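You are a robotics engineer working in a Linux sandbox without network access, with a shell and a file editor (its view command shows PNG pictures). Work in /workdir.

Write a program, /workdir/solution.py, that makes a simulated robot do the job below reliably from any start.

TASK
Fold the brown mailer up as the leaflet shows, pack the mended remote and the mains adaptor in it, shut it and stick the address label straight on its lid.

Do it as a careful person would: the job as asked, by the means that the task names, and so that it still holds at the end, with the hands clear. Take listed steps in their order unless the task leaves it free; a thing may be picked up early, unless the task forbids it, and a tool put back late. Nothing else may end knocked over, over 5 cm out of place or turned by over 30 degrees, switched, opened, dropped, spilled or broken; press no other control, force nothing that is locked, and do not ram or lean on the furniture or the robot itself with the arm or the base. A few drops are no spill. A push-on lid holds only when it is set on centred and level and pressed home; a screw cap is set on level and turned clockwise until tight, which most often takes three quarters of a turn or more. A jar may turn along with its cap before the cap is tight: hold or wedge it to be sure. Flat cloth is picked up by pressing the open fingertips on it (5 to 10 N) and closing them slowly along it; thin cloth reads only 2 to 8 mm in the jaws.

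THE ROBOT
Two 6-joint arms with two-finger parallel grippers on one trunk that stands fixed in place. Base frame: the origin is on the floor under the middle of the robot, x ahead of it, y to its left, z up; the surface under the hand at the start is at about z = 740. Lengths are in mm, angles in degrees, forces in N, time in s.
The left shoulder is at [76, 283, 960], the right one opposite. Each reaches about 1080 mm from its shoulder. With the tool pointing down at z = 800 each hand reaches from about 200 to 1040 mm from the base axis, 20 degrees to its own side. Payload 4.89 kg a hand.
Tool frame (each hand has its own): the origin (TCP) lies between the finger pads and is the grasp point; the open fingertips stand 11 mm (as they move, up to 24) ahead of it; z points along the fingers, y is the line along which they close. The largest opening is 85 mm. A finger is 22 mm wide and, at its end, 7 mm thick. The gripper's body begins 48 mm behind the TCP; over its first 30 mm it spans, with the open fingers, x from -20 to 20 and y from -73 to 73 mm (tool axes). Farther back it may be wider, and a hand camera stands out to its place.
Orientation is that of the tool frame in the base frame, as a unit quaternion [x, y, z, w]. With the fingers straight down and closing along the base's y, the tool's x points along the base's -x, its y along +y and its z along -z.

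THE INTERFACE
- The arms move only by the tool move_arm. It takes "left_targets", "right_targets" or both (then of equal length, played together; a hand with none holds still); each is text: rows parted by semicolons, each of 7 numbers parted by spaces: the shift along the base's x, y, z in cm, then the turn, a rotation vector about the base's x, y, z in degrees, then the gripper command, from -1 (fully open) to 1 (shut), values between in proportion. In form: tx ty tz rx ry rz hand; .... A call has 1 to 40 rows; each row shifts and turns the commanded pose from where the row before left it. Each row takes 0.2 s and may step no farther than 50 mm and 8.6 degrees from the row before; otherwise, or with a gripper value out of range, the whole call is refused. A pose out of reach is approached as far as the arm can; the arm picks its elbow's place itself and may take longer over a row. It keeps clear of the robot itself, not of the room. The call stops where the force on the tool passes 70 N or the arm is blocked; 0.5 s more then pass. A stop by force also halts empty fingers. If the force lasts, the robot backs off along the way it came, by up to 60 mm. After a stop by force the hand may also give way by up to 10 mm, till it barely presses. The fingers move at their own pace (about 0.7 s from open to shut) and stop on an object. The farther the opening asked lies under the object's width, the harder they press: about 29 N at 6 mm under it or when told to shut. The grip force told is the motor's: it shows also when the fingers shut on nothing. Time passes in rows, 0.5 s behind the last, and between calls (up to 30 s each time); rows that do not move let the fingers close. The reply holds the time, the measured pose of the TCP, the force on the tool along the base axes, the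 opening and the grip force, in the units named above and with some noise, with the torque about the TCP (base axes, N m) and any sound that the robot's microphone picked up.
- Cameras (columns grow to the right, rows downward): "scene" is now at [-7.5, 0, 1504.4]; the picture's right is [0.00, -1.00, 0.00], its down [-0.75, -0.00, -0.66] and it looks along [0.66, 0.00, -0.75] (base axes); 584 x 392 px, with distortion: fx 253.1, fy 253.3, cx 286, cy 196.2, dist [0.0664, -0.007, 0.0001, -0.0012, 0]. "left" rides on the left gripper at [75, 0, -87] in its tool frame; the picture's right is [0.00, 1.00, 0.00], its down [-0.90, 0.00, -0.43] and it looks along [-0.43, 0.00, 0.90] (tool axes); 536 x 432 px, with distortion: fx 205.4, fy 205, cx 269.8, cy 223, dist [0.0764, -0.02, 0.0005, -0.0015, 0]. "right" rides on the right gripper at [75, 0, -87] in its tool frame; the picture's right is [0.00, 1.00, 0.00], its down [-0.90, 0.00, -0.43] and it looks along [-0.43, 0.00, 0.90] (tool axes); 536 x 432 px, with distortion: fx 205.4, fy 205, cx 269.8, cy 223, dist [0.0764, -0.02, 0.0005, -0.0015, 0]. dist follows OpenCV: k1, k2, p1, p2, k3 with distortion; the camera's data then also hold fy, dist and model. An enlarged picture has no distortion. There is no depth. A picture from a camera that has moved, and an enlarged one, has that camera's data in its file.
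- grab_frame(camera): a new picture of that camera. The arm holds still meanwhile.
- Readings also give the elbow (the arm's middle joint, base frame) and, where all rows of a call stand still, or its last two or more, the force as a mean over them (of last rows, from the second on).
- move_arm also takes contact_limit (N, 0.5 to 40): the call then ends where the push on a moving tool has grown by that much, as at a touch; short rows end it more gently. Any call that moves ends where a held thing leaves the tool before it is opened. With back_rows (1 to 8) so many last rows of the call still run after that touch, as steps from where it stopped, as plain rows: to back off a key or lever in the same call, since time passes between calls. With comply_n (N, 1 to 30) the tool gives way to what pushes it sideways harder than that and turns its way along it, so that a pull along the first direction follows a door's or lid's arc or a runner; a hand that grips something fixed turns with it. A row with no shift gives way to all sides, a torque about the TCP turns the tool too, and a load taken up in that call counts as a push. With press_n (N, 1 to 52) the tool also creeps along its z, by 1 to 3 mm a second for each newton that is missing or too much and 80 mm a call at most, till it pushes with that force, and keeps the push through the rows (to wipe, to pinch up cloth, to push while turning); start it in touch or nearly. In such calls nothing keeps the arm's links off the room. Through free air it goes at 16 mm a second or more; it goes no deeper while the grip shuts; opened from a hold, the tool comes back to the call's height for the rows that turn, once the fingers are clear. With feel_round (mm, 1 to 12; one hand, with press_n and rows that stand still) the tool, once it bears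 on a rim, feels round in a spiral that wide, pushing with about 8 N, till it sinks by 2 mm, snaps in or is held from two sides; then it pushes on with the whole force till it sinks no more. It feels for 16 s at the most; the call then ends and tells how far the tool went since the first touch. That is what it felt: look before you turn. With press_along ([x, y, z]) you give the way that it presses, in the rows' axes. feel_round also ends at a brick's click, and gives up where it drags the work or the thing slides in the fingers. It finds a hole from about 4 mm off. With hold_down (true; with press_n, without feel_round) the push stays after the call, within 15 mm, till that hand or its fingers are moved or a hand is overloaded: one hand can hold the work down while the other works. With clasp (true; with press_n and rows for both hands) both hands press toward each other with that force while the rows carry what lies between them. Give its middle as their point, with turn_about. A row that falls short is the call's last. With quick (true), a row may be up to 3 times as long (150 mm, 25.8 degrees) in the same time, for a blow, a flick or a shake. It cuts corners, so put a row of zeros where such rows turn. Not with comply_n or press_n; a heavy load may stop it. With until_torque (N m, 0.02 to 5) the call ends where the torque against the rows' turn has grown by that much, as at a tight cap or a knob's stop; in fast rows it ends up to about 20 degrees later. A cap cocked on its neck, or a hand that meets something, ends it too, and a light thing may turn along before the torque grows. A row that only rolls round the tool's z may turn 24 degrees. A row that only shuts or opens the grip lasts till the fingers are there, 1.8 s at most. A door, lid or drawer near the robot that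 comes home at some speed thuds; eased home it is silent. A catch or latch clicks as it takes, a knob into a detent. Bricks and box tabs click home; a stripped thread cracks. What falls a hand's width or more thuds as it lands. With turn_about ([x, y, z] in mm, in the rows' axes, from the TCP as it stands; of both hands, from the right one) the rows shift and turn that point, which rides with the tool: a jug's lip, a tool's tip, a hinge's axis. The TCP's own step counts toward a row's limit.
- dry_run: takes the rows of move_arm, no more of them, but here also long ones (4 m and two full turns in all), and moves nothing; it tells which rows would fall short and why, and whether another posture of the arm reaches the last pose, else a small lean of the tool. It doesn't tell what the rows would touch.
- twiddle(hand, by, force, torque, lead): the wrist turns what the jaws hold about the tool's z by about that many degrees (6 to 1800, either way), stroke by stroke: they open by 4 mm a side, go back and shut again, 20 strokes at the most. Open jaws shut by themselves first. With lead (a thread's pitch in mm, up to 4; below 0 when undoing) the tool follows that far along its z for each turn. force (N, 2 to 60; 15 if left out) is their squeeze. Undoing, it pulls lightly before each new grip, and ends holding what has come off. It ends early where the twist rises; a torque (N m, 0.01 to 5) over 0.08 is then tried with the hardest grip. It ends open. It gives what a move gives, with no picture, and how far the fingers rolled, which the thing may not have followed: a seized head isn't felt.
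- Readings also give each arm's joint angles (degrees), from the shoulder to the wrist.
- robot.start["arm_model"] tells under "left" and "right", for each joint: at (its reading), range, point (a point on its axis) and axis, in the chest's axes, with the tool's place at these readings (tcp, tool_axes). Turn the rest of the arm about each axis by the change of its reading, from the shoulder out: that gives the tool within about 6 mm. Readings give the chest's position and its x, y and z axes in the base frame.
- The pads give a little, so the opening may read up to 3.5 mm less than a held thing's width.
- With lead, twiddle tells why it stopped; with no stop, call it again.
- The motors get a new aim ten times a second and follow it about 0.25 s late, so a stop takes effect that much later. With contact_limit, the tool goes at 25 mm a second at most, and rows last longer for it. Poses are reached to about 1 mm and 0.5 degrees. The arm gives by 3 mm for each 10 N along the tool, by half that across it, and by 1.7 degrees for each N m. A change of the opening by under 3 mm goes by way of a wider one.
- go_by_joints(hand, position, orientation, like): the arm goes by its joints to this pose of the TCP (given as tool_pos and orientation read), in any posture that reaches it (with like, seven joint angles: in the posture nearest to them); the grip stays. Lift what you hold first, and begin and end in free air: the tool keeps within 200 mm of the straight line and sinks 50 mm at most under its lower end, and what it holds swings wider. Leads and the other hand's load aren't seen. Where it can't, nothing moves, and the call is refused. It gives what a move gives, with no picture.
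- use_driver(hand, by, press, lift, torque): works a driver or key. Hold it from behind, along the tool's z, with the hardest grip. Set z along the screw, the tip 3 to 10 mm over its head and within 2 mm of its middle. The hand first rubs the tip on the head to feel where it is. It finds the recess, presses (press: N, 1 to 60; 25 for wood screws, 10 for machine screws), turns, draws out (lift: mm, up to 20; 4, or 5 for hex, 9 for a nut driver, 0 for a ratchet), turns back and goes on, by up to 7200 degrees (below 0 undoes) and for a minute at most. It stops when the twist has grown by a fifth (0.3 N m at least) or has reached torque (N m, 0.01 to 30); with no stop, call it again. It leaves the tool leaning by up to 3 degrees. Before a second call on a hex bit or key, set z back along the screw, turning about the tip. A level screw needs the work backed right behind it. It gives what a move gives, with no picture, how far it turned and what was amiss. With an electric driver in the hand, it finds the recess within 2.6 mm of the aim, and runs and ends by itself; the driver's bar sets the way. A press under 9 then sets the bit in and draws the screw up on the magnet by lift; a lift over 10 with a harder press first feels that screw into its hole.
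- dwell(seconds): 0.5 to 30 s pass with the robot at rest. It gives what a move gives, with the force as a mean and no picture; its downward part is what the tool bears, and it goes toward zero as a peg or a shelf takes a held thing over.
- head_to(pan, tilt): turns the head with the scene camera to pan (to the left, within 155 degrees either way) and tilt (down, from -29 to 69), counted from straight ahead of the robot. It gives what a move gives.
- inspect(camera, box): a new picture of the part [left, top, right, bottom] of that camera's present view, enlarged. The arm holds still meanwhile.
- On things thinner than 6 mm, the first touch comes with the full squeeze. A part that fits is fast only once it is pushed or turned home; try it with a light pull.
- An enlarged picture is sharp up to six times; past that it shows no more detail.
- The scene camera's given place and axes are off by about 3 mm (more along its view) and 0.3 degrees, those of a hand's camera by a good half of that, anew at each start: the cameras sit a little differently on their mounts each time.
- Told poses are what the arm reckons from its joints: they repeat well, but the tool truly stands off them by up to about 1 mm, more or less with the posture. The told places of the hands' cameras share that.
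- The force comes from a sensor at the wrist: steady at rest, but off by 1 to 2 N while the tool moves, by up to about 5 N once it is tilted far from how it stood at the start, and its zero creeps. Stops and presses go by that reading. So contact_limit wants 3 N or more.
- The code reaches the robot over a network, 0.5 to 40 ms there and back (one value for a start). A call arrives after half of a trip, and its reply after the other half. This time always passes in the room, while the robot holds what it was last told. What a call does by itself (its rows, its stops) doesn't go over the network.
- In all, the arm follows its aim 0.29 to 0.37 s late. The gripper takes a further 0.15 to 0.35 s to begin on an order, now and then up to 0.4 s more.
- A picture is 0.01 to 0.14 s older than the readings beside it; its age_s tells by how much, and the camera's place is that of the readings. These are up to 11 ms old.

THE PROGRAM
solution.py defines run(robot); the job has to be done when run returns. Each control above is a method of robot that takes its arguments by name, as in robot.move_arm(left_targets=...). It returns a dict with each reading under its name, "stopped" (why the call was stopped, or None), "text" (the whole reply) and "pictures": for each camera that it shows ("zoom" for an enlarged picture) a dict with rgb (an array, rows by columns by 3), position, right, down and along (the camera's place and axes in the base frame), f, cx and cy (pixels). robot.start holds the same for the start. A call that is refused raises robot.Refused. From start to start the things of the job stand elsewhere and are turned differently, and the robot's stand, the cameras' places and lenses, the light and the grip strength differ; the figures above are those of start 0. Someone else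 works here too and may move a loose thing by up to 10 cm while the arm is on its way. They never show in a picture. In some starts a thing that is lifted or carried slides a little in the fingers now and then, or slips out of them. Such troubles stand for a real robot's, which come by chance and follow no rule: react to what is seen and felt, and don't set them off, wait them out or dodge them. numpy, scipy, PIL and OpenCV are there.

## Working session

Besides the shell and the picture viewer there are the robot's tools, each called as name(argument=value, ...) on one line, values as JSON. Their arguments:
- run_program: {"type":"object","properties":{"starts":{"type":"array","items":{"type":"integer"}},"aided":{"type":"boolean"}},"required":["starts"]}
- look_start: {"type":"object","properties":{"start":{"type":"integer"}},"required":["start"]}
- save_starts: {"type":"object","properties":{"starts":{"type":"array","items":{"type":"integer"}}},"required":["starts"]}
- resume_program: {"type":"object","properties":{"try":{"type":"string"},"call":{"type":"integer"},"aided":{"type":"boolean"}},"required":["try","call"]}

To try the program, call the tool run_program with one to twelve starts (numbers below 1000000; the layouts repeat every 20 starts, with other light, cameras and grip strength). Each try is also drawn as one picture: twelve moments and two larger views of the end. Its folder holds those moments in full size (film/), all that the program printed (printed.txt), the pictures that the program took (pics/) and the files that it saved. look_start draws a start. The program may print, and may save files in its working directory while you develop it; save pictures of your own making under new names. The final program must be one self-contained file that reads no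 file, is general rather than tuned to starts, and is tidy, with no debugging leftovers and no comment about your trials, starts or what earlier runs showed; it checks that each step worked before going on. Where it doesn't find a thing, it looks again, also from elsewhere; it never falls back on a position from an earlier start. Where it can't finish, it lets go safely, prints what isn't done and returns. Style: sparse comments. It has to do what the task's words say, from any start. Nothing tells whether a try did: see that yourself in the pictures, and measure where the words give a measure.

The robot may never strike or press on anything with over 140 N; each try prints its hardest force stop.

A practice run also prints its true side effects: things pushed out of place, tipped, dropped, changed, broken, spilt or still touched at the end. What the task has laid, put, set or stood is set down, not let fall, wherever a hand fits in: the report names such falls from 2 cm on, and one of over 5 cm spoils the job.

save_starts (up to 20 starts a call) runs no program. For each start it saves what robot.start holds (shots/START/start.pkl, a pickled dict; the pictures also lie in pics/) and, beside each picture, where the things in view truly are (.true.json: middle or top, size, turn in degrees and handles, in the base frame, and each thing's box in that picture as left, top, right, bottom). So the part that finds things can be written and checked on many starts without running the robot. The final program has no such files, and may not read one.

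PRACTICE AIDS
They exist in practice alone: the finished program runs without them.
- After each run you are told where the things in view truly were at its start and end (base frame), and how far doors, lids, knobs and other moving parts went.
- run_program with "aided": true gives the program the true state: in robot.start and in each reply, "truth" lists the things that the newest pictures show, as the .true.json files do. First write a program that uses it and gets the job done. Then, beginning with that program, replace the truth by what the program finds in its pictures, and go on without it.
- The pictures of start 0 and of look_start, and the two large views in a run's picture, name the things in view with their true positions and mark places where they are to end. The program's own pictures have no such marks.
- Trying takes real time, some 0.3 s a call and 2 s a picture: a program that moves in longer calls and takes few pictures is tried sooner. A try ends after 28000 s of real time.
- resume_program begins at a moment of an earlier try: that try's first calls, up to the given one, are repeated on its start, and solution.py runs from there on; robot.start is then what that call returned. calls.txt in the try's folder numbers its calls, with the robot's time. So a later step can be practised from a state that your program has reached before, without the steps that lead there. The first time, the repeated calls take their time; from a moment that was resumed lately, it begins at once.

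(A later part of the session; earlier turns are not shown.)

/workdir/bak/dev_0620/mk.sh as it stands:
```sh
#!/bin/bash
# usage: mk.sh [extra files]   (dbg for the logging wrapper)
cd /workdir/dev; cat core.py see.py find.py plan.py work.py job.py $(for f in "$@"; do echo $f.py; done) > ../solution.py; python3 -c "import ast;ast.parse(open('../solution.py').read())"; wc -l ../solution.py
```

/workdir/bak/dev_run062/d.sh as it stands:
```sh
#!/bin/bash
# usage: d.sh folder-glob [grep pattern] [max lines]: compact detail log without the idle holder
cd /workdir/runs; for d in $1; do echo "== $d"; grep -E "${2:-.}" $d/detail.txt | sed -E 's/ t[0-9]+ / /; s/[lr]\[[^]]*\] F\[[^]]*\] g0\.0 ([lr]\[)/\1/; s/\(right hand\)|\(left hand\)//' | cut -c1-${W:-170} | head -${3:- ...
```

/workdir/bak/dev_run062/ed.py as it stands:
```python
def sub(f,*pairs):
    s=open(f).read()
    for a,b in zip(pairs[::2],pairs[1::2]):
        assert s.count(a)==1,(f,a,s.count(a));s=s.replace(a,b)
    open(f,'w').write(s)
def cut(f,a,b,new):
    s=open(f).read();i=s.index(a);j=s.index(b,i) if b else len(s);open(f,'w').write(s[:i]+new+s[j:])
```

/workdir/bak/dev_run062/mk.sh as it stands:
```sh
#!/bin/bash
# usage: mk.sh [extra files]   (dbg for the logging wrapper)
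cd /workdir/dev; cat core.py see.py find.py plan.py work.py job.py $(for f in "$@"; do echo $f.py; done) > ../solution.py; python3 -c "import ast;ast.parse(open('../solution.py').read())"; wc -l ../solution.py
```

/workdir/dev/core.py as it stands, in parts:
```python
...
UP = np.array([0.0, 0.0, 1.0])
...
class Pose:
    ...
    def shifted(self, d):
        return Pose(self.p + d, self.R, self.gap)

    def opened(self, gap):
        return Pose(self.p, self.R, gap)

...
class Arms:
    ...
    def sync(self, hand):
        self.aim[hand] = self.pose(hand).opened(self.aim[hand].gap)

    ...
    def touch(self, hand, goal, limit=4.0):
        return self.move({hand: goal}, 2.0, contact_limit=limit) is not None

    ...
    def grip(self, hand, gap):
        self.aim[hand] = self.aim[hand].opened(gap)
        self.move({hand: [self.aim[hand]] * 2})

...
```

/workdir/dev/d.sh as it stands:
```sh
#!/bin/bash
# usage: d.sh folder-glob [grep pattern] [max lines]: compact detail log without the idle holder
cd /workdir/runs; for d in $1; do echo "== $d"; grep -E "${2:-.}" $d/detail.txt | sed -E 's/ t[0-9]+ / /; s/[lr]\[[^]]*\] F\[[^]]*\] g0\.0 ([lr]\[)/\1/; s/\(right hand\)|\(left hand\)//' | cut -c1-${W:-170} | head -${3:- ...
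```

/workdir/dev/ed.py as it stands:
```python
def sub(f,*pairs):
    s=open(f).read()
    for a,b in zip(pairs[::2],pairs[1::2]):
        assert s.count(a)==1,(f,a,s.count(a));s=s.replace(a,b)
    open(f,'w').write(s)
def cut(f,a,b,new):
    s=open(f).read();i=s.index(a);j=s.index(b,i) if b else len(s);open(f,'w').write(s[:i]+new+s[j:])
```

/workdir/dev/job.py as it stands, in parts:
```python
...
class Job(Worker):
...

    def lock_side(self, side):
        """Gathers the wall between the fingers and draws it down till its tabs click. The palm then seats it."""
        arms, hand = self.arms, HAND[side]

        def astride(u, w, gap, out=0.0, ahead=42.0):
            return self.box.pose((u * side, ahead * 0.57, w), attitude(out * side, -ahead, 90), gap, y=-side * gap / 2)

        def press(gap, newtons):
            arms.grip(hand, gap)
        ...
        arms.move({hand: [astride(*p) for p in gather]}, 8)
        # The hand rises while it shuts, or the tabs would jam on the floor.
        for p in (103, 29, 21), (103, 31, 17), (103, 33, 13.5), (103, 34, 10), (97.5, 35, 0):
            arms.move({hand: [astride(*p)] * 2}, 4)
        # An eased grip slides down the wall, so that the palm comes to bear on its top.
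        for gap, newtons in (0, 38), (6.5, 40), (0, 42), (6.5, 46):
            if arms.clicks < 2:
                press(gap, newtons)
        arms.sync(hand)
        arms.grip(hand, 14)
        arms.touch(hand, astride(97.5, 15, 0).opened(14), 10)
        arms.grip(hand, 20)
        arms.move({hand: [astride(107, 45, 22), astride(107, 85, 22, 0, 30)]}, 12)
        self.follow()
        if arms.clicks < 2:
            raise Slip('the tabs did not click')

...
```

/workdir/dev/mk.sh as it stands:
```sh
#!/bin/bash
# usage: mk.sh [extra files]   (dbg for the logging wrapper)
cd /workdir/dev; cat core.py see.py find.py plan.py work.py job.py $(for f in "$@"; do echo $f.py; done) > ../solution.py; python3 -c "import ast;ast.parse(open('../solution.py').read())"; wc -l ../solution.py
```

```bash
cd /workdir/dev; W=130 ./d.sh 063_start10 'lock_side|read' 36 | sed -E 's/ box\[[^]]*\][-+0-9.]*//; s/lock_side//' ; sed -n 236,330p <(cat see.py find.py)
```

```text
== 063_start10
#289 test/ r[182.1 0.6 76.3] F[1 0 1] g52.4 
#290 test/ r[88.9 23.8 26.8] F[-1 -3 5] g27.6 RWt=64 RbE=92 RiW=96 RoW=90 
#291 test/ r[91.9 23.9 28.2] F[-1 -2 0] g20.7 RbE=89 RiW=104 
#292 test/ r[93.4 23.9 30.5] F[-3 -2 1] g17.3 RWt=62 RiW=108 STOP row 2 : the held thing left the tool;
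#293 test/ r[94. 23.9 30.5] F[-3 -3 1] g17.3 
#294 test/ r[96. 23.7 32.7] F[-2 -3 0] g13.7 RWt=58 RiW=117 bW=82 
#295 test/ r[97.3 23.7 33.5] F[-4 -2 -1] g10.1 RfE=90 RiW=120 
#296 test/ r[97. 24. 34.] F[-6 -5 2] g9.1 RWt=60 
#297 /press/grip r[97.1 24. 34.] F[-6 -2 2] g9.1 
#298 test//press r[97.2 24. 33.9] F[-1 0 7] g9.1 
#299 test//press r[97.1 24.1 33.9] F[-2 -6 23] g9.1 
#300 test//press r[97.2 24.2 33.7] F[-2 -3 26] g9.1 
#301 test//press r[97.2 24.3 33.5] F[-3 -4 34] g9.1 
#302 test//press r[97.3 24.6 33.3] F[-2 -8 39] g9.1 RWt=61 RiW=118 
#303 test//press r[97.3 24.7 33.2] F[-2 -5 35] g9.1 
#304 test//press r[97.3 24.7 33.] F[-6 -6 42] g9.1 
#305 test//press r[97.2 24.9 32.8] F[-6 -5 42] g9.1 
#306 test//press r[97.3 25. 32.5] F[-5 -3 35] g9.1 RWt=63 RiW=117 
#307 /press/grip r[97.3 24.9 32.6] F[0 -1 3] g9.1 
#308 test//press r[97.7 23.4 22.6] F[-1 -2 24] g9.1 RWt=71 RiW=109 
#309 test//press r[97.5 23.6 21.3] F[-2 -6 35] g9.7 RWt=80 RiW=101 bW=83 
#310 test//press r[97.6 23.1 20.3] F[-2 0 33] g9.7 RWt=84 RiW=96 click, click
#311 test//grip r[97.4 22.7 20.7] F[0 -2 3] g13.7 
#312 test//touch r[97.5 23. 20.6] F[-2 0 5] g13.7 RWt=86 RiW=94 STOP row 2 : the force on the tool changed
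#313 test//grip r[97.7 22.9 21.] F[-1 -2 2] g19.6 
#314 test/ r[96.9 15.6 84.9] F[0 -1 1] g22.4 
** read #320 RoW 91/89
        PANELS['ear', s, e] = ('front', 'back')[e > 0], (s, 0, 97.4), vec((97.4, 62), (148, 62), (151.7, 66), (151.7, 106), (126.5, 120), (97.4, 122)) * (s, e)
NAMES = list(PANELS)


def mailer_faces(angles):
    """The upper sides of the mailer's panels, with its creases bent by these angles."""
    faces = []
    for name, (_, _, outline) in PANELS.items():
        face = np.column_stack([outline, np.zeros(len(outline))])
        while name != 'base':
            parent, (u, v, far), _ = PANELS[name]
            out = vec(u, v, 0)
            face = (face - out * far) @ turn(*np.cross(out, UP) * angles.get(name, 0)).T + out * far
            name = parent
        faces.append(face + UP * 3)
    return faces


def find_blank(views, table):
    """Looks for the flat mailer's outline all over the table."""
    chart = Chart(HERE, (-400, -400), (400, 400), 2.0)
    card = cv2.GaussianBlur(cv2.erode(np.float32(chart.fill(mailer_faces({}), 2)), np.ones((3, 3))), (0, 0), 1.5)
    j, i = max(cv2.findContours(np.uint8(card > 0.5), cv2.RETR_EXTERNAL, cv2.CHAIN_APPROX_NONE)[0], key=len)[::3, 0].T[::-1]
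    normals = -np.column_stack([*(slope[j, i] for slope in np.gradient(card)[::-1]), 0 * i])
    points = np.column_stack([chart.u[j, i], chart.v[j, i], 0 * i])
    return search(views, Chart(table, (-120, -120), (900, 620), 5.0), CARD, points, normals / np.sqrt(dot(normals, normals) + 1e-12), 0 * i,
                  np.arange(0, 360, 2.5))[1]


class Silhouette:
    """Tells card from wood by its colour, and matches the mailer's shape to that."""

    def __init__(self, views, table):
        self.views, self.chart = views, Chart(table, (0, 0), (850, 760), 2.5)
        yellows = [view.read(self.chart.points()) @ YELLOW for view in views]
        self.cards = [np.nan_to_num(np.clip((y - np.nanpercentile(y[self.chart.v < TABLE_DEPTH], 35) - 0.045) / 0.025, -1, 1)) for y in yellows]

    def score(self, frame, faces):
        return sum(card[self.chart.fill([view.onto(frame.at(face), TABLE_Z) for face in faces])].sum() for view, card in zip(self.views, self.cards))

    def place(self, frame, angles):
        faces = mailer_faces(angles)
        for step in (50, 25, 12, 6, 3):
            for _ in range(8):
                near = [frame] + [frame.moved(*step * k * way) for way in np.diag((1, 1, 0.3)) for k in (-1, 1)]
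                frame = max(near, key=lambda place: self.score(place, faces))
                if frame is near[0]:
                    break
        return frame

    def bends(self, frame, angles, loose):
        """The angles with those of the loose creases read anew. Creases that are about flat are left out."""
        def merit(read):
            return self.score(frame, mailer_faces(read)) - sum(min(100, 4 * abs(read.get(name, 0) - angles.get(name, 0))) for name in loose)

        trials = [range(-84, 92, 7) if name == 'lid' else range(0, 113, 7) for name in loose]
        best = max([angles] + [angles | dict(zip(loose, rough)) for rough in itertools.product(*(t[::3] for t in trials))], key=merit)
        for name, fine in zip(loose, trials):
            best = max((best | {name: a} for a in fine), key=merit)
        return {name: angle for name, angle in best.items() if name not in loose or abs(angle) > 14}


def find_block(views, table, size, feature, period=180):
    points, along, sides = beads(rectangle(*size), 4.0)
    inner = (np.abs(points[:, :2]) < vec(*size[:2]) / 2 - 6).any(1)
    chart = Chart(table, (-20, -60), (900, TABLE_DEPTH + 10), 4.0)
    return search(views, chart, feature, points[inner], np.cross(along, UP)[inner], sides[inner], np.arange(0, period, 4.0))


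def is_sure(name, angles):
    """Whether a panel's place is known well enough to fit: it lies flat, or a locked side holds it."""
    locked = [angles.get(('wall', s), 0) > 75 and angles.get(('inner', s)) == 90 for s in (-1, 1)]
    if all(locked) and name in ('front', 'back'):
        return True
    while name != 'base':
        if angles.get(name, 0) and not (name[0] in ('wall', 'top', 'inner') and locked[name[1] > 0]):
            return False
        name = PANELS[name][0]
    return True


def fit_item(views, guess, name):
    return Fit(views, guess, block(*ITEMS[name]), range(5), -WARM, (10, 7, 5, 4, 3))


def find_label(views, table):
    """The white square, turned so that its feeder lies behind it."""
    _, square = find_block(views, table, (92, 92, LABEL[0, 2]), BRIGHT, 90)
    behind = Chart(HERE, (-50, 55), (51, 91), 5.0).points(LABEL[0, 2])

    def warmth(place):
        values = vec(*[view.read(place.at(behind)) @ WARM for view in views])
        return np.nanmean(values) if np.isfinite(values).any() else np.inf

    fit = Fit(views, min((square.moved(0, 0, a) for a in (0, 90, 180, 270)), key=warmth), [LABEL], [0], BRIGHT, (6, 4, 3))
```

```bash
cd /workdir/dev; cat > e.py <<'E'
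from ed import *
sub('job.py','''        arms.sync(hand)
        arms.grip(hand, 14)
        arms.touch(hand, astride(97.5, 15, 0).opened(14), 10)
''','''        arms.grip(hand, 14)
        arms.touch(hand, arms.aim[hand].shifted(-UP * 14), 14)
''')
E
python3 e.py; cd ../runs; grep -hE '^  !|PRINT|JUMP' 062_start9/log.txt | cut -c1-230; grep -E '^  !' 062_start*/log.txt | grep -v start9 | cut -c1-200 | head
```

```text
 JUMP #539 pick/settle/see mended remote [269.0, -145.0, 748.0]->[265.0, -115.0, 748.0] yaw -45.0->-46.0
PRINT #547 Trying again to pack the remote: the remote is not where it was.
PRINT #570 Trying again to pack the remote: the remote slipped out.
 JUMP #619 let_go/grip/see mains adaptor [416.0, -220.0, 764.0]->[415.0, -219.0, 754.0] yaw 121.0->121.0
```

```bash
cd /workdir/runs; grep -hE '!' 062_start9/log.txt | cut -c1-260;  grep -E '^ !' 062_start*/log.txt | grep -v start9 | cut -c1-200 | head; cat 062_start9/log.txt | cut -c1-150 | sed -n '/lock the left/,$p' | head -40
```

```text
 !#544 pick/seek/travel right hand out of reach, approached as far as the : row 4 (row 4: the arm would meet the other arm; short by 17.0 mm and 2.0 degrees)
 !#549 recover/withdraw/let_go left hand out of reach, approached as far as the a: row 1 (row 1: the arm would meet the other arm; short by 10.0 mm and 0.0 degrees)
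062_start13/log.txt: !STOP #309 raise_front/fold_over stopped in row 20 (right hand): the force on the tool passed its limit at 70 N (the readings are from after th
062_start16/log.txt: !STOP #381 fold_side/lock_side stopped in row 2 (right hand): the force on the tool passed its limit at 70 N (the readings are from after the
062_start4/log.txt: !STOP #399 fold_side/lock_side stopped in row 2 (right hand): the force on the tool passed its limit at 70 N (the readings are from after the
== lock the left side #506 t1002 LiW=90 LWt=90 LoW=90 LbE=90 LfE=90
drag #535 by [-84.2 -104.6]-50 left [1. 1.7]+0.3
 JUMP #539 pick/settle/see mended remote [269.0, -145.0, 748.0]->[265.0, -115.0, 748.0] yaw -45.0->-46.0
 pick remote [-21.6 19.3]-1.8 0.04/92
 !#544 pick/seek/travel right hand out of reach, approached as far as the : row 4 (row 4: the arm would meet the other arm; short by 17.0 mm and 2.0 d
PRINT #547 Trying again to pack the remote: the remote is not where it was.
 !#549 recover/withdraw/let_go left hand out of reach, approached as far as the a: row 1 (row 1: the arm would meet the other arm; short by 10.0 mm an
PRINT #570 Trying again to pack the remote: the remote slipped out.
== pack the remote #599 t1159 
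 r[-0.8 29.7 11.]+90/0 a[357.6 272.8 11.]+59/0 l[268.9 494.1 75.]+74/0
 JUMP #619 let_go/grip/see mains adaptor [416.0, -220.0, 764.0]->[415.0, -219.0, 754.0] yaw 121.0->121.0
== pack the adaptor #625 t1209 
 r[-0.5 34.1 11.]+88/0 a[0.7 -20.2 14.]-90/0 l[268.9 494.1 75.]+74/0
 read #665 Lid 91/91
== shut the lid #665 t1297 bW=91 Lid=91 T=88
 r[-1. 33.3 11.]+89/0 a[-0.2 -19.7 14.]-89/0 l[268.4 493.2 75.]+74/0
 label seen [21.3 3.9]-0.3 err [-0.3 -0.6]-0.1
== stick the label on #703 t1382 
 r[-1. 33.3 11.]+88/0 a[0.2 -21.1 14.]-90/0 l[22.1 1.9 66.]+0/2
 read #736 Lid 91/91
 label seen [21.3 4.]-0.3 err [-0.3 -0.7]-0.0
== press the label down #736 t1438 
 r[-1. 33.3 11.]+88/0 a[0.7 -20.2 14.]-90/0 l[22.1 1.9 66.]+0/2
```

```bash
cd /workdir/dev; ./mk.sh dbg; timeout 500 python3 fake.py 10 2>&1 | tail -5 | cut -c1-200; ./mk.sh dbg; cp -r /workdir/dev /workdir/bak/dev_run064
```

```text
1662 ../solution.py
10 t894 cpu48 p0 p0 d0 {}
1662 ../solution.py
```

run_program(starts=[21,22,23,26,27,32,35,38,30,37,36,24], aided=true)

```text
start 21: the program ran to its end; ended at 694 s after 374 calls; force stops 2, the hardest at 70 N; side effects: none; picture: runs/064_start21/film.png
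truly, at the start (base frame, mm): brown mailer middle [626.0, 85.0, 741.0], turned -51.0 degrees; mended remote middle [556.0, 398.0, 748.0], turned -31.0 degrees; brown mailer inside top [629.0, 87.0, 743.0], turned -51.0 degrees; mains adaptor middle [365.0, 296.0, 751.0], turned -59.0 degrees; address label middle [869.0, -36.0, 815.0], turned -62.0 degrees; brown mailer right front ear middle [634.0, -68.0, 741.0], turned to -0.0 degrees (shut 90.0, open 0.0); brown mailer front wall middle [555.0, 27.0, 741.0], turned to 0.0 degrees (shut 90.0, open 0.0); brown mailer right outer wall middle [710.0, -19.0, 741.0], turned to -0.0 degrees (shut 90.0, open 0.0); brown mailer right wall top middle [732.0, -47.0, 741.0], turned to 0.0 degrees (shut 90.0, open 0.0); brown mailer right inner wall middle [755.0, -74.0, 741.0], turned to 0.0 degrees (shut 90.0, open 0.0); brown mailer left inner wall middle [497.0, 244.0, 741.0], turned to 0.0 degrees (shut 90.0, open 0.0); brown mailer left wall top middle [519.0, 217.0, 741.0], turned to 0.0 degrees (shut 90.0, open 0.0); brown mailer left front ear middle [478.0, 124.0, 741.0], turned to -0.0 degrees (shut 90.0, open 0.0); brown mailer left back ear middle [618.0, 238.0, 741.0], turned to 0.0 degrees (shut 90.0, open 0.0); brown mailer left outer wall middle [542.0, 189.0, 741.0], turned to -0.0 degrees (shut 90.0, open 0.0); brown mailer left lid wing middle [696.0, 288.0, 741.0], turned to 0.0 degrees (shut 90.0, open 0.0)
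truly, at the end (base frame, mm): brown mailer middle [526.0, 190.0, 741.0], turned -95.0 degrees; mended remote middle [572.0, 513.0, 748.0], turned -90.0 degrees; brown mailer inside top [530.0, 190.0, 743.0], turned -95.0 degrees; mains adaptor middle [297.0, 258.0, 751.0], turned -135.0 degrees; address label middle [869.0, -36.0, 815.0], turned -62.0 degrees; brown mailer right lid wing middle [638.0, 91.0, 844.0], turned to 90.2 degrees (shut 90.0, open 0.0); brown mailer lid middle [651.0, 180.0, 821.0], turned to -64.6 degrees (shut 90.0, open 0.0); brown mailer tuck flap middle [717.0, 174.0, 863.0], turned to 52.5 degrees (shut 90.0, open 0.0); brown mailer left lid wing middle [652.0, 267.0, 844.0], turned to 94.6 degrees (shut 90.0, open 0.0); brown mailer back wall middle [590.0, 185.0, 774.0], turned to 80.0 degrees (shut 90.0, open 0.0); brown mailer right back ear middle [594.0, 64.0, 770.0], turned to -32.4 degrees (shut 90.0, open 0.0); brown mailer front wall middle [437.0, 197.0, 753.0], turned to 20.0 degrees (shut 90.0, open 0.0); brown mailer right outer wall middle [515.0, 57.0, 742.0], turned to 0.3 degrees (shut 90.0, open 0.0); brown mailer right front ear middle [427.0, 74.0, 752.0], turned to 0.0 degrees (shut 90.0, open 0.0); brown mailer right wall top middle [512.0, 21.0, 742.0], turned to -0.1 degrees (shut 90.0, open 0.0); brown mailer left front ear middle [448.0, 321.0, 752.0], turned to 0.1 degrees (shut 90.0, open 0.0)
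truly, parts that move: brown mailer right front ear turns from 90 (shut) to 0 (open) degrees: -0 at the start, -0 to -0 on the way, 0 at the end; brown mailer front wall turns from 90 (shut) to 0 (open) degrees: 0 at the start, 0 to 46.8 on the way, 20 at the end; brown mailer right outer wall turns from 90 (shut) to 0 (open) degrees: -0 at the start, -0 to 0.5 on the way, 0.3 at the end; brown mailer right wall top turns from 90 (shut) to 0 (open) degrees: 0 at the start, -0.1 to 0 on the way, -0.1 at the end; brown mailer right inner wall turns from 90 (shut) to 0 (open) degrees: 0 at the start, 0 to 0 on the way, -0 at the end; brown mailer left inner wall turns from 90 (shut) to 0 (open) degrees: 0 at the start, 0 to 0.3 on the way, 0.2 at the end; brown mailer left wall top turns from 90 (shut) to 0 (open) degrees: 0 at the start, -0.3 to 0 on the way, -0.2 at the end; brown mailer left front ear turns from 90 (shut) to 0 (open) degrees: -0 at the start, -0 to 0.1 on the way, 0.1 at the end

start 22: the program ran to its end; ended at 1157 s after 586 calls; force stops 0; side effects: none; picture: runs/064_start22/film.png
truly, at the start (base frame, mm): brown mailer middle [636.0, -42.0, 741.0], turned -25.0 degrees; mended remote middle [407.0, 119.0, 748.0], turned 126.0 degrees; brown mailer inside top [638.0, -39.0, 743.0], turned -25.0 degrees; mains adaptor middle [527.0, 221.0, 751.0], turned -167.0 degrees; address label middle [838.0, -332.0, 815.0], turned -32.0 degrees; brown mailer front wall middle [598.0, -125.0, 741.0], turned to 0.0 degrees (shut 90.0, open 0.0); brown mailer left front ear middle [486.0, -73.0, 741.0], turned to -0.0 degrees (shut 90.0, open 0.0); brown mailer right front ear middle [711.0, -176.0, 741.0], turned to -0.0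 degrees (shut 90.0, open 0.0); brown mailer left outer wall middle [515.0, 13.0, 741.0], turned to -0.0 degrees (shut 90.0, open 0.0); brown mailer left wall top middle [482.0, 28.0, 741.0], turned to 0.0 degrees (shut 90.0, open 0.0); brown mailer left lid wing middle [609.0, 171.0, 741.0], turned to 0.0 degrees (shut 90.0, open 0.0); brown mailer left inner wall middle [450.0, 43.0, 741.0], turned to 0.0 degrees (shut 90.0, open 0.0); brown mailer right outer wall middle [757.0, -98.0, 741.0], turned to -0.0 degrees (shut 90.0, open 0.0); brown mailer left back ear middle [561.0, 91.0, 741.0], turned to 0.0 degrees (shut 90.0, open 0.0); brown mailer right wall top middle [790.0, -113.0, 741.0], turned to 0.0 degrees (shut 90.0, open 0.0); brown mailer back wall middle [674.0, 41.0, 741.0], turned to -0.0 degrees (shut 90.0, open 0.0)
truly, at the end (base frame, mm): brown mailer middle [520.0, -60.0, 741.0], turned -65.0 degrees; address label middle [531.0, -75.0, 806.0], turned -65.0 degrees; brown mailer left wall top middle [478.0, 28.0, 807.0], turned to 85.4 degrees (shut 90.0, open 0.0); brown mailer right wall top middle [562.0, -148.0, 807.0], turned to 83.4 degrees (shut 90.0, open 0.0); brown mailer left lid wing middle [485.0, 21.0, 780.0], turned to 93.2 degrees (shut 90.0, open 0.0); brown mailer lid middle [522.0, -59.0, 804.0], turned to 93.3 degrees (shut 90.0, open 0.0); brown mailer left inner wall middle [479.0, 25.0, 775.0], turned to 93.9 degrees (shut 90.0, open 0.0); brown mailer left outer wall middle [476.0, 31.0, 774.0], turned to 89.6 degrees (shut 90.0, open 0.0); brown mailer left front ear middle [446.0, 13.0, 775.0], turned to 89.5 degrees (shut 90.0, open 0.0); brown mailer right lid wing middle [561.0, -140.0, 780.0], turned to 89.3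 degrees (shut 90.0, open 0.0); brown mailer right inner wall middle [560.0, -145.0, 775.0], turned to 95.9 degrees (shut 90.0, open 0.0); brown mailer right outer wall middle [563.0, -151.0, 774.0], turned to 89.6 degrees (shut 90.0, open 0.0); brown mailer right front ear middle [529.0, -164.0, 775.0], turned to 89.5 degrees (shut 90.0, open 0.0); brown mailer back wall middle [574.0, -35.0, 774.0], turned to 89.0 degrees (shut 90.0, open 0.0); brown mailer tuck flap middle [470.0, -84.0, 773.0], turned to 85.9 degrees (shut 90.0, open 0.0); brown mailer front wall middle [464.0, -87.0, 774.0], turned to 84.4 degrees (shut 90.0, open 0.0)
truly, parts that move: brown mailer front wall turns from 90 (shut) to 0 (open) degrees: 0 at the start, 0 to 142.5 on the way, 84.4 at the end; brown mailer left front ear turns from 90 (shut) to 0 (open) degrees: -0 at the start, -16.9 to 149.6 on the way, 89.5 at the end; brown mailer right front ear turns from 90 (shut) to 0 (open) degrees: -0 at the start, -16.9 to 150.2 on the way, 89.5 at the end; brown mailer left outer wall turns from 90 (shut) to 0 (open) degrees: -0 at the start, -0.1 to 90.4 on the way, 89.6 at the end; brown mailer left wall top turns from 90 (shut) to 0 (open) degrees: 0 at the start, 0 to 91.4 on the way, 85.4 at the end; brown mailer left lid wing turns from 90 (shut) to 0 (open) degrees: 0 at the start, 0 to 159.3 on the way, 93.2 at the end; brown mailer left inner wall turns from 90 (shut) to 0 (open) degrees: 0 at the start, -0.1 to 109.9 on the way, 93.9 at the end; brown mailer right outer wall turns from 90 (shut) to 0 (open) degrees: -0 at the start, -0 to 90 on the way, 89.6 at the end

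start 23: the program ran to its end; ended at 1346 s after 706 calls; force stops 0; side effects: none; picture: runs/064_start23/film.png
truly, at the start (base frame, mm): brown mailer middle [406.0, -357.0, 741.0], turned -128.0 degrees; mended remote middle [281.0, -109.0, 748.0], turned 95.0 degrees; brown mailer inside top [409.0, -359.0, 743.0], turned -128.0 degrees; mains adaptor middle [654.0, -196.0, 751.0], turned 176.0 degrees; address label middle [394.0, -762.0, 815.0], turned -55.0 degrees; label feeder middle [425.0, -741.0, 777.0], turned -55.0 degrees; brown mailer right lid wing middle [481.0, -558.0, 741.0], turned to 0.0 degrees (shut 90.0, open 0.0); brown mailer right back ear middle [402.0, -510.0, 741.0], turned to 0.0 degrees (shut 90.0, open 0.0); brown mailer left inner wall middle [531.0, -195.0, 741.0], turned to 0.0 degrees (shut 90.0, open 0.0); brown mailer lid middle [550.0, -468.0, 741.0], turned to -0.0 degrees (shut 90.0, open 0.0); brown mailer tuck flap middle [618.0, -520.0, 741.0], turned to -0.0 degrees (shut 90.0, open 0.0); brown mailer left wall top middle [509.0, -223.0, 741.0], turned to 0.0 degrees (shut 90.0, open 0.0); leaflet middle [658.0, -848.0, 882.0], turned -93.0 degrees; brown mailer back wall middle [479.0, -413.0, 741.0], turned to -0.0 degrees (shut 90.0, open 0.0); brown mailer right wall top middle [303.0, -491.0, 741.0], turned to 0.0 degrees (shut 90.0, open 0.0); brown mailer right outer wall middle [325.0, -463.0, 741.0], turned to -0.0 degrees (shut 90.0, open 0.0)
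truly, at the end (base frame, mm): address label middle [419.0, -241.0, 806.0], turned -149.0 degrees; brown mailer left wall top middle [524.0, -180.0, 807.0], turned to 85.3 degrees (shut 90.0, open 0.0); brown mailer lid middle [440.0, -231.0, 804.0], turned to 91.2 degrees (shut 90.0, open 0.0); brown mailer left front ear middle [506.0, -150.0, 774.0], turned to 89.5 degrees (shut 90.0, open 0.0); brown mailer front wall middle [408.0, -178.0, 774.0], turned to 86.1 degrees (shut 90.0, open 0.0); brown mailer left inner wall middle [520.0, -182.0, 775.0], turned to 94.1 degrees (shut 90.0, open 0.0); brown mailer tuck flap middle [411.0, -182.0, 773.0], turned to 88.3 degrees (shut 90.0, open 0.0); brown mailer right wall top middle [356.0, -281.0, 807.0], turned to 87.7 degrees (shut 90.0, open 0.0); brown mailer left outer wall middle [526.0, -178.0, 774.0], turned to 89.6 degrees (shut 90.0, open 0.0); brown mailer back wall middle [470.0, -280.0, 774.0], turned to 91.1 degrees (shut 90.0, open 0.0); brown mailer right lid wing middle [364.0, -277.0, 780.0], turned to 90.3 degrees (shut 90.0, open 0.0); brown mailer right inner wall middle [360.0, -279.0, 775.0], turned to 91.7 degrees (shut 90.0, open 0.0); brown mailer right outer wall middle [354.0, -283.0, 774.0], turned to 89.6 degrees (shut 90.0, open 0.0); brown mailer right front ear middle [339.0, -251.0, 774.0], turned to 89.5 degrees (shut 90.0, open 0.0)
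truly, parts that move: brown mailer right lid wing turns from 90 (shut) to 0 (open) degrees: 0 at the start, 0 to 160.3 on the way, 90.3 at the end; brown mailer right back ear turns from 90 (shut) to 0 (open) degrees: 0 at the start, -64 to 149.8 on the way, 89.5 at the end; brown mailer left inner wall turns from 90 (shut) to 0 (open) degrees: 0 at the start, 0 to 110.8 on the way, 94.1 at the end; brown mailer lid turns from 90 (shut) to 0 (open) degrees: -0 at the start, -110 to 91.2 on the way, 91.2 at the end; brown mailer tuck flap turns from 90 (shut) to 0 (open) degrees: -0 at the start, -0 to 99.3 on the way, 88.3 at the end; brown mailer left wall top turns from 90 (shut) to 0 (open) degrees: 0 at the start, -0.6 to 91.1 on the way, 85.3 at the end; brown mailer back wall turns from 90 (shut) to 0 (open) degrees: -0 at the start, -0.1 to 156.7 on the way, 91.1 at the end; brown mailer right wall top turns from 90 (shut) to 0 (open) degrees: 0 at the start, 0 to 91 on the way, 87.7 at the end

start 26: the program ran to its end; ended at 1076 s after 536 calls; force stops 0; side effects: none; picture: runs/064_start26/film.png
truly, at the start (base frame, mm): brown mailer middle [600.0, -42.0, 741.0], turned -60.0 degrees; mended remote middle [404.0, 143.0, 748.0], turned 122.0 degrees; brown mailer inside top [604.0, -40.0, 743.0], turned -60.0 degrees; mains adaptor middle [584.0, 263.0, 751.0], turned 78.0 degrees; address label middle [891.0, -183.0, 815.0], turned -51.0 degrees; brown mailer right inner wall middle [703.0, -219.0, 741.0], turned to 0.0 degrees (shut 90.0, open 0.0); brown mailer right wall top middle [686.0, -188.0, 741.0], turned to 0.0 degrees (shut 90.0, open 0.0); brown mailer right outer wall middle [668.0, -157.0, 741.0],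 turned to 0.0 degrees (shut 90.0, open 0.0); brown mailer right front ear middle [585.0, -194.0, 741.0], turned to -0.0 degrees (shut 90.0, open 0.0); brown mailer right back ear middle [741.0, -104.0, 741.0], turned to 0.0 degrees (shut 90.0, open 0.0); label feeder middle [920.0, -160.0, 777.0], turned -51.0 degrees; brown mailer left lid wing middle [701.0, 148.0, 741.0], turned to 0.0 degrees (shut 90.0, open 0.0); brown mailer left back ear middle [616.0, 110.0, 741.0], turned to 0.0 degrees (shut 90.0, open 0.0); brown mailer left inner wall middle [498.0, 135.0, 741.0], turned to -0.0 degrees (shut 90.0, open 0.0); brown mailer front wall middle [522.0, -88.0, 741.0], turned to 0.0 degrees (shut 90.0, open 0.0); brown mailer right lid wing middle [815.0, -49.0, 741.0], turned to 0.0 degrees (shut 90.0, open 0.0)
truly, at the end (base frame, mm): brown mailer middle [554.0, -34.0, 741.0], turned -56.0 degrees; address label middle [574.0, -47.0, 806.0], turned -56.0 degrees; brown mailer left wall top middle [500.0, 47.0, 807.0], turned to 85.3 degrees (shut 90.0, open 0.0); brown mailer right wall top middle [608.0, -116.0, 807.0], turned to 82.3 degrees (shut 90.0, open 0.0); brown mailer left lid wing middle [511.0, 43.0, 780.0], turned to 93.8 degrees (shut 90.0, open 0.0); brown mailer lid middle [559.0, -31.0, 804.0], turned to 96.8 degrees (shut 90.0, open 0.0); brown mailer right lid wing middle [610.0, -105.0, 780.0], turned to 89.5 degrees (shut 90.0, open 0.0); brown mailer left inner wall middle [502.0, 44.0, 775.0], turned to 94.1 degrees (shut 90.0, open 0.0); brown mailer left outer wall middle [498.0, 50.0, 774.0], turned to 89.5 degrees (shut 90.0, open 0.0); brown mailer left front ear middle [470.0, 27.0, 775.0], turned to 89.5 degrees (shut 90.0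, open 0.0); brown mailer right inner wall middle [606.0, -112.0, 775.0], turned to 97.0 degrees (shut 90.0, open 0.0); brown mailer right outer wall middle [610.0, -118.0, 774.0], turned to 89.6 degrees (shut 90.0, open 0.0); brown mailer right front ear middle [578.0, -135.0, 775.0], turned to 89.5 degrees (shut 90.0, open 0.0); brown mailer back wall middle [605.0, 0.0, 774.0], turned to 85.5 degrees (shut 90.0, open 0.0); brown mailer tuck flap middle [510.0, -64.0, 773.0], turned to 82.1 degrees (shut 90.0, open 0.0); brown mailer front wall middle [502.0, -69.0, 774.0], turned to 84.9 degrees (shut 90.0, open 0.0)
truly, parts that move: brown mailer right inner wall turns from 90 (shut) to 0 (open) degrees: 0 at the start, 0 to 111.5 on the way, 97 at the end; brown mailer right wall top turns from 90 (shut) to 0 (open) degrees: 0 at the start, 0 to 88.1 on the way, 82.3 at the end; brown mailer right outer wall turns from 90 (shut) to 0 (open) degrees: 0 at the start, 0 to 90.5 on the way, 89.6 at the end; brown mailer right front ear turns from 90 (shut) to 0 (open) degrees: -0 at the start, -20 to 150.2 on the way, 89.5 at the end; brown mailer right back ear turns from 90 (shut) to 0 (open) degrees: 0 at the start, -53.7 to 149.6 on the way, 89.5 at the end; brown mailer left lid wing turns from 90 (shut) to 0 (open) degrees: 0 at the start, 0 to 160 on the way, 93.8 at the end; brown mailer left back ear turns from 90 (shut) to 0 (open) degrees: 0 at the start, -53.7 to 150.1 on the way, 89.5 at the end; brown mailer left inner wall turns from 90 (shut) to 0 (open) degrees: -0 at the start, -0.1 to 110.3 on the way, 94.1 at the end

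start 27: the program ran to its end; ended at 1053 s after 495 calls; force stops 0; side effects: none; picture: runs/064_start27/film.png
truly, at the start (base frame, mm): brown mailer middle [525.0, 72.0, 741.0], turned -73.0 degrees; mended remote middle [320.0, 217.0, 748.0], turned -74.0 degrees; brown mailer inside top [529.0, 73.0, 743.0], turned -73.0 degrees; mains adaptor middle [587.0, 349.0, 751.0], turned -79.0 degrees; address label middle [752.0, -268.0, 815.0], turned -44.0 degrees; brown mailer right inner wall middle [584.0, -124.0, 741.0], turned to 0.0 degrees (shut 90.0, open 0.0); brown mailer right wall top middle [574.0, -91.0, 741.0], turned to 0.0 degrees (shut 90.0, open 0.0); brown mailer right outer wall middle [563.0, -56.0, 741.0], turned to -0.0 degrees (shut 90.0, open 0.0); brown mailer right front ear middle [474.0, -73.0, 741.0], turned to -0.0 degrees (shut 90.0, open 0.0); brown mailer right back ear middle [647.0, -21.0, 741.0], turned to 0.0 degrees (shut 90.0, open 0.0); label feeder middle [778.0, -241.0, 777.0], turned -44.0 degrees; brown mailer left inner wall middle [466.0, 268.0, 741.0], turned to 0.0 degrees (shut 90.0, open 0.0); brown mailer left wall top middle [476.0, 234.0, 741.0], turned to 0.0 degrees (shut 90.0, open 0.0); brown mailer left outer wall middle [487.0, 200.0, 741.0], turned to -0.0 degrees (shut 90.0, open 0.0); brown mailer left back ear middle [576.0, 216.0, 741.0], turned to 0.0 degrees (shut 90.0, open 0.0); brown mailer right lid wing middle [732.0, 15.0, 741.0], turned to 0.0 degrees (shut 90.0, open 0.0)
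truly, at the end (base frame, mm): brown mailer middle [522.0, 80.0, 741.0], turned -75.0 degrees; address label middle [752.0, -268.0, 815.0], turned -44.0 degrees; brown mailer lid middle [527.0, 81.0, 804.0], turned to 95.1 degrees (shut 90.0, open 0.0); brown mailer right wall top middle [548.0, -14.0, 807.0], turned to 83.2 degrees (shut 90.0, open 0.0); brown mailer left wall top middle [497.0, 174.0, 807.0], turned to 86.6 degrees (shut 90.0, open 0.0); brown mailer front wall middle [463.0, 64.0, 774.0], turned to 84.9 degrees (shut 90.0, open 0.0); brown mailer tuck flap middle [470.0, 66.0, 773.0], turned to 84.0 degrees (shut 90.0, open 0.0); brown mailer left lid wing middle [504.0, 166.0, 780.0], turned to 94.9 degrees (shut 90.0, open 0.0); brown mailer right front ear middle [514.0, -23.0, 775.0], turned to 89.5 degrees (shut 90.0, open 0.0); brown mailer right lid wing middle [551.0, -5.0, 780.0], turned to 89.4 degrees (shut 90.0, open 0.0); brown mailer left front ear middle [463.0, 165.0, 775.0], turned to 89.5 degrees (shut 90.0, open 0.0); brown mailer right inner wall middle [547.0, -11.0, 775.0], turned to 96.1 degrees (shut 90.0, open 0.0); brown mailer left inner wall middle [498.0, 171.0, 775.0], turned to 92.8 degrees (shut 90.0, open 0.0); brown mailer right outer wall middle [549.0, -17.0, 774.0], turned to 89.6 degrees (shut 90.0, open 0.0); brown mailer left outer wall middle [496.0, 178.0, 774.0], turned to 89.5 degrees (shut 90.0, open 0.0); brown mailer back wall middle [581.0, 96.0, 774.0], turned to 87.2 degrees (shut 90.0, open 0.0)
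truly, parts that move: brown mailer right inner wall turns from 90 (shut) to 0 (open) degrees: 0 at the start, 0 to 110.9 on the way, 96.1 at the end; brown mailer right wall top turns from 90 (shut) to 0 (open) degrees: 0 at the start, 0 to 87.3 on the way, 83.2 at the end; brown mailer right outer wall turns from 90 (shut) to 0 (open) degrees: -0 at the start, -0 to 90 on the way, 89.6 at the end; brown mailer right front ear turns from 90 (shut) to 0 (open) degrees: -0 at the start, -23.3 to 149.9 on the way, 89.5 at the end; brown mailer right back ear turns from 90 (shut) to 0 (open) degrees: 0 at the start, -57.1 to 150.1 on the way, 89.5 at the end; brown mailer left inner wall turns from 90 (shut) to 0 (open) degrees: 0 at the start, -0.1 to 110.1 on the way, 92.8 at the end; brown mailer left wall top turns from 90 (shut) to 0 (open) degrees: 0 at the start, 0 to 93.6 on the way, 86.6 at the end; brown mailer left outer wall turns from 90 (shut) to 0 (open) degrees: -0 at the start, -0 to 90.4 on the way, 89.5 at the end

start 32: the program ran to its end; ended at 1427 s after 700 calls; force stops 0; side effects: none; picture: runs/064_start32/film.png
truly, at the start (base frame, mm): brown mailer middle [386.0, -367.0, 741.0], turned -58.0 degrees; mended remote middle [326.0, -78.0, 748.0], turned -120.0 degrees; brown mailer inside top [389.0, -365.0, 743.0], turned -58.0 degrees; mains adaptor middle [548.0, -78.0, 751.0], turned 77.0 degrees; address label middle [438.0, -739.0, 815.0], turned -87.0 degrees; label feeder middle [475.0, -737.0, 777.0], turned -87.0 degrees; brown mailer right inner wall middle [495.0, -540.0, 741.0], turned to 0.0 degrees (shut 90.0, open 0.0); brown mailer right wall top middle [476.0, -510.0, 741.0], turned to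 0.0 degrees (shut 90.0, open 0.0); leaflet middle [652.0, -758.0, 882.0], turned -87.0 degrees; brown mailer right outer wall middle [457.0, -480.0, 741.0], turned to -0.0 degrees (shut 90.0, open 0.0); brown mailer right front ear middle [375.0, -519.0, 741.0], turned to -0.0 degrees (shut 90.0, open 0.0); brown mailer right back ear middle [528.0, -423.0, 741.0], turned to 0.0 degrees (shut 90.0, open 0.0); brown mailer left lid wing middle [479.0, -174.0, 741.0], turned to 0.0 degrees (shut 90.0, open 0.0); brown mailer front wall middle [308.0, -415.0, 741.0], turned to 0.0 degrees (shut 90.0, open 0.0); brown mailer right lid wing middle [600.0, -366.0, 741.0], turned to 0.0 degrees (shut 90.0, open 0.0); brown mailer tuck flap middle [612.0, -224.0, 741.0], turned to -0.0 degrees (shut 90.0, open 0.0)
truly, at the end (base frame, mm): address label middle [429.0, -231.0, 806.0], turned -150.0 degrees; brown mailer left wall top middle [528.0, -173.0, 807.0], turned to 86.7 degrees (shut 90.0, open 0.0); brown mailer lid middle [443.0, -222.0, 804.0], turned to 91.9 degrees (shut 90.0, open 0.0); brown mailer left front ear middle [511.0, -143.0, 774.0], turned to 89.5 degrees (shut 90.0, open 0.0); brown mailer front wall middle [413.0, -167.0, 774.0], turned to 86.0 degrees (shut 90.0, open 0.0); brown mailer tuck flap middle [415.0, -172.0, 773.0], turned to 87.6 degrees (shut 90.0, open 0.0); brown mailer left inner wall middle [525.0, -175.0, 775.0], turned to 92.6 degrees (shut 90.0, open 0.0); brown mailer left outer wall middle [531.0, -171.0, 774.0], turned to 89.6 degrees (shut 90.0, open 0.0); brown mailer right wall top middle [357.0, -268.0, 807.0], turned to 85.3 degrees (shut 90.0, open 0.0); brown mailer back wall middle [471.0, -272.0, 774.0], turned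 to 90.4 degrees (shut 90.0, open 0.0); brown mailer right lid wing middle [365.0, -266.0, 780.0], turned to 89.7 degrees (shut 90.0, open 0.0); brown mailer right inner wall middle [361.0, -266.0, 775.0], turned to 94.0 degrees (shut 90.0, open 0.0); brown mailer right outer wall middle [354.0, -270.0, 774.0], turned to 89.6 degrees (shut 90.0, open 0.0); brown mailer right front ear middle [340.0, -238.0, 774.0], turned to 89.5 degrees (shut 90.0, open 0.0)
truly, parts that move: brown mailer right inner wall turns from 90 (shut) to 0 (open) degrees: 0 at the start, 0 to 110.4 on the way, 94 at the end; brown mailer right wall top turns from 90 (shut) to 0 (open) degrees: 0 at the start, 0 to 91.3 on the way, 85.3 at the end; brown mailer right outer wall turns from 90 (shut) to 0 (open) degrees: -0 at the start, -0 to 90 on the way, 89.6 at the end; brown mailer right front ear turns from 90 (shut) to 0 (open) degrees: -0 at the start, -23.6 to 150.2 on the way, 89.5 at the end; brown mailer right back ear turns from 90 (shut) to 0 (open) degrees: 0 at the start, -61.5 to 150 on the way, 89.5 at the end; brown mailer left lid wing turns from 90 (shut) to 0 (open) degrees: 0 at the start, 0 to 160.1 on the way, 93.9 at the end; brown mailer front wall turns from 90 (shut) to 0 (open) degrees: 0 at the start, 0 to 145 on the way, 86 at the end; brown mailer right lid wing turns from 90 (shut) to 0 (open) degrees: 0 at the start, 0 to 160.1 on the way, 89.7 at the end

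start 35: the program ran to its end; ended at 900 s after 445 calls; force stops 0; side effects: none; picture: runs/064_start35/film.png
truly, at the start (base frame, mm): brown mailer middle [643.0, -144.0, 741.0], turned -46.0 degrees; mended remote middle [427.0, 112.0, 748.0], turned -20.0 degrees; brown mailer inside top [646.0, -141.0, 743.0], turned -46.0 degrees; mains adaptor middle [676.0, 231.0, 751.0], turned -2.0 degrees; address label middle [879.0, -406.0, 815.0], turned -14.0 degrees; brown mailer left lid wing middle [695.0, 64.0, 741.0], turned to 0.0 degrees (shut 90.0, open 0.0); brown mailer left back ear middle [622.0, 8.0, 741.0], turned to 0.0 degrees (shut 90.0, open 0.0); brown mailer left inner wall middle [501.0, 3.0, 741.0], turned to 0.0 degrees (shut 90.0, open 0.0); brown mailer left wall top middle [526.0, -22.0, 741.0], turned to 0.0 degrees (shut 90.0, open 0.0); brown mailer lid middle [774.0, -18.0, 741.0], turned to -0.0 degrees (shut 90.0, open 0.0); brown mailer tuck flap middle [836.0, 42.0, 741.0], turned to -0.0 degrees (shut 90.0, open 0.0); brown mailer left outer wall middle [551.0, -48.0, 741.0], turned to -0.0 degrees (shut 90.0, open 0.0); brown mailer back wall middle [709.0, -80.0, 741.0], turned to -0.0 degrees (shut 90.0, open 0.0); brown mailer front wall middle [578.0, -207.0, 741.0], turned to 0.0 degrees (shut 90.0, open 0.0); brown mailer right front ear middle [664.0, -295.0, 741.0], turned to -0.0 degrees (shut 90.0, open 0.0); brown mailer left front ear middle [492.0, -117.0, 741.0], turned to -0.0 degrees (shut 90.0, open 0.0)
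truly, at the end (base frame, mm): brown mailer middle [560.0, -34.0, 741.0], turned -65.0 degrees; mended remote middle [1024.0, -244.0, 748.0], turned 162.0 degrees; brown mailer inside top [564.0, -32.0, 743.0], turned -65.0 degrees; mains adaptor middle [648.0, 338.0, 751.0], turned -45.0 degrees; address label middle [879.0, -406.0, 815.0], turned -14.0 degrees; brown mailer right lid wing middle [697.0, -68.0, 849.0], turned to 90.8 degrees (shut 90.0, open 0.0); brown mailer tuck flap middle [724.0, 42.0, 874.0], turned to 51.7 degrees (shut 90.0, open 0.0); brown mailer left lid wing middle [623.0, 92.0, 849.0], turned to 94.0 degrees (shut 90.0, open 0.0); brown mailer left wall top middle [519.0, 55.0, 807.0], turned to 86.2 degrees (shut 90.0, open 0.0); brown mailer lid middle [667.0, 16.0, 826.0], turned to -64.6 degrees (shut 90.0, open 0.0); brown mailer right wall top middle [601.0, -123.0, 807.0], turned to 86.6 degrees (shut 90.0, open 0.0); brown mailer left inner wall middle [520.0, 51.0, 775.0], turned to 93.2 degrees (shut 90.0, open 0.0); brown mailer left outer wall middle [517.0, 58.0, 774.0], turned to 89.5 degrees (shut 90.0, open 0.0); brown mailer left front ear middle [487.0, 40.0, 775.0], turned to 89.5 degrees (shut 90.0, open 0.0); brown mailer left back ear middle [551.0, 69.0, 775.0], turned to 89.5 degrees (shut 90.0, open 0.0); brown mailer right back ear middle [633.0, -108.0, 775.0], turned to 89.5 degrees (shut 90.0, open 0.0)
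truly, parts that move: brown mailer left lid wing turns from 90 (shut) to 0 (open) degrees: 0 at the start, 0 to 160.1 on the way, 94 at the end; brown mailer left back ear turns from 90 (shut) to 0 (open) degrees: 0 at the start, -58.4 to 149.9 on the way, 89.5 at the end; brown mailer left inner wall turns from 90 (shut) to 0 (open) degrees: 0 at the start, -0.1 to 110.8 on the way, 93.2 at the end; brown mailer left wall top turns from 90 (shut) to 0 (open) degrees: 0 at the start, -0.1 to 94.6 on the way, 86.2 at the end; brown mailer lid turns from 90 (shut) to 0 (open) degrees: -0 at the start, -108 to 78.9 on the way, -64.6 at the end; brown mailer tuck flap turns from 90 (shut) to 0 (open) degrees: -0 at the start, -0 to 90.8 on the way, 51.7 at the end; brown mailer left outer wall turns from 90 (shut) to 0 (open) degrees: -0 at the start, -0 to 90.3 on the way, 89.5 at the end; brown mailer back wall turns from 90 (shut) to 0 (open) degrees: -0 at the start, -0.1 to 155 on the way, 85.2 at the end

start 38: the program ran to its end; ended at 1256 s after 626 calls; force stops 0; side effects: none; picture: runs/064_start38/film.png
truly, at the start (base frame, mm): brown mailer middle [618.0, 110.0, 741.0], turned -149.0 degrees; mended remote middle [401.0, 235.0, 748.0], turned -52.0 degrees; brown mailer inside top [620.0, 107.0, 743.0], turned -149.0 degrees; mains adaptor middle [593.0, 347.0, 751.0], turned -45.0 degrees; address label middle [817.0, -290.0, 815.0], turned -76.0 degrees; brown mailer right lid wing middle [613.0, -104.0, 741.0], turned to 0.0 degrees (shut 90.0, open 0.0); brown mailer right back ear middle [558.0, -30.0, 741.0], turned to 0.0 degrees (shut 90.0, open 0.0); brown mailer right inner wall middle [442.0, 6.0, 741.0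], turned to -0.0 degrees (shut 90.0, open 0.0); brown mailer right wall top middle [472.0, 24.0, 741.0], turned to -0.0 degrees (shut 90.0, open 0.0); brown mailer right outer wall middle [503.0, 42.0, 741.0], turned to -0.0 degrees (shut 90.0, open 0.0); brown mailer left front ear middle [678.0, 251.0, 741.0], turned to -0.0 degrees (shut 90.0, open 0.0); brown mailer lid middle [711.0, -45.0, 741.0], turned to -0.0 degrees (shut 90.0, open 0.0); brown mailer back wall middle [665.0, 32.0, 741.0], turned to -0.0 degrees (shut 90.0, open 0.0); brown mailer tuck flap middle [755.0, -120.0, 741.0], turned to -0.0 degrees (shut 90.0, open 0.0); brown mailer front wall middle [571.0, 189.0, 741.0], turned to 0.0 degrees (shut 90.0, open 0.0); brown mailer left wall top middle [763.0, 197.0, 741.0], turned to 0.0 degrees (shut 90.0, open 0.0)
truly, at the end (base frame, mm): address label middle [574.0, 26.0, 806.0], turned -104.0 degrees; brown mailer left wall top middle [601.0, 141.0, 807.0], turned to 87.0 degrees (shut 90.0, open 0.0); brown mailer lid middle [579.0, 46.0, 804.0], turned to 91.2 degrees (shut 90.0, open 0.0); brown mailer front wall middle [519.0, 60.0, 774.0], turned to 86.5 degrees (shut 90.0, open 0.0); brown mailer tuck flap middle [523.0, 59.0, 773.0], turned to 88.3 degrees (shut 90.0, open 0.0); brown mailer left inner wall middle [600.0, 138.0, 775.0], turned to 92.3 degrees (shut 90.0, open 0.0); brown mailer left outer wall middle [602.0, 145.0, 774.0], turned to 89.6 degrees (shut 90.0, open 0.0); brown mailer right wall top middle [556.0, -49.0, 807.0], turned to 87.1 degrees (shut 90.0, open 0.0); brown mailer back wall middle [635.0, 33.0, 774.0], turned to 91.1 degrees (shut 90.0, open 0.0); brown mailer right lid wing middle [558.0,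 -41.0, 780.0], turned to 90.3 degrees (shut 90.0, open 0.0); brown mailer right inner wall middle [557.0, -45.0, 775.0], turned to 92.3 degrees (shut 90.0, open 0.0); brown mailer right outer wall middle [555.0, -52.0, 774.0], turned to 89.6 degrees (shut 90.0, open 0.0); brown mailer right front ear middle [522.0, -41.0, 774.0], turned to 89.5 degrees (shut 90.0, open 0.0); label feeder middle [853.0, -282.0, 777.0], turned -76.0 degrees
truly, parts that move: brown mailer right lid wing turns from 90 (shut) to 0 (open) degrees: 0 at the start, 0 to 159.7 on the way, 90.3 at the end; brown mailer right back ear turns from 90 (shut) to 0 (open) degrees: 0 at the start, -64 to 150 on the way, 89.5 at the end; brown mailer right inner wall turns from 90 (shut) to 0 (open) degrees: -0 at the start, -0 to 110.6 on the way, 92.3 at the end; brown mailer right wall top turns from 90 (shut) to 0 (open) degrees: -0 at the start, -0 to 93.8 on the way, 87.1 at the end; brown mailer right outer wall turns from 90 (shut) to 0 (open) degrees: -0 at the start, -0 to 90.4 on the way, 89.6 at the end; brown mailer left front ear turns from 90 (shut) to 0 (open) degrees: -0 at the start, -22.3 to 150.8 on the way, 89.5 at the end; brown mailer lid turns from 90 (shut) to 0 (open) degrees: -0 at the start, -108.2 to 91.2 on the way, 91.2 at the end; brown mailer back wall turns from 90 (shut) to 0 (open) degrees: -0 at the start, -0.1 to 156.7 on the way, 91.1 at the end

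start 30: the program ran to its end; ended at 1059 s after 521 calls; force stops 0; side effects: none; picture: runs/064_start30/film.png
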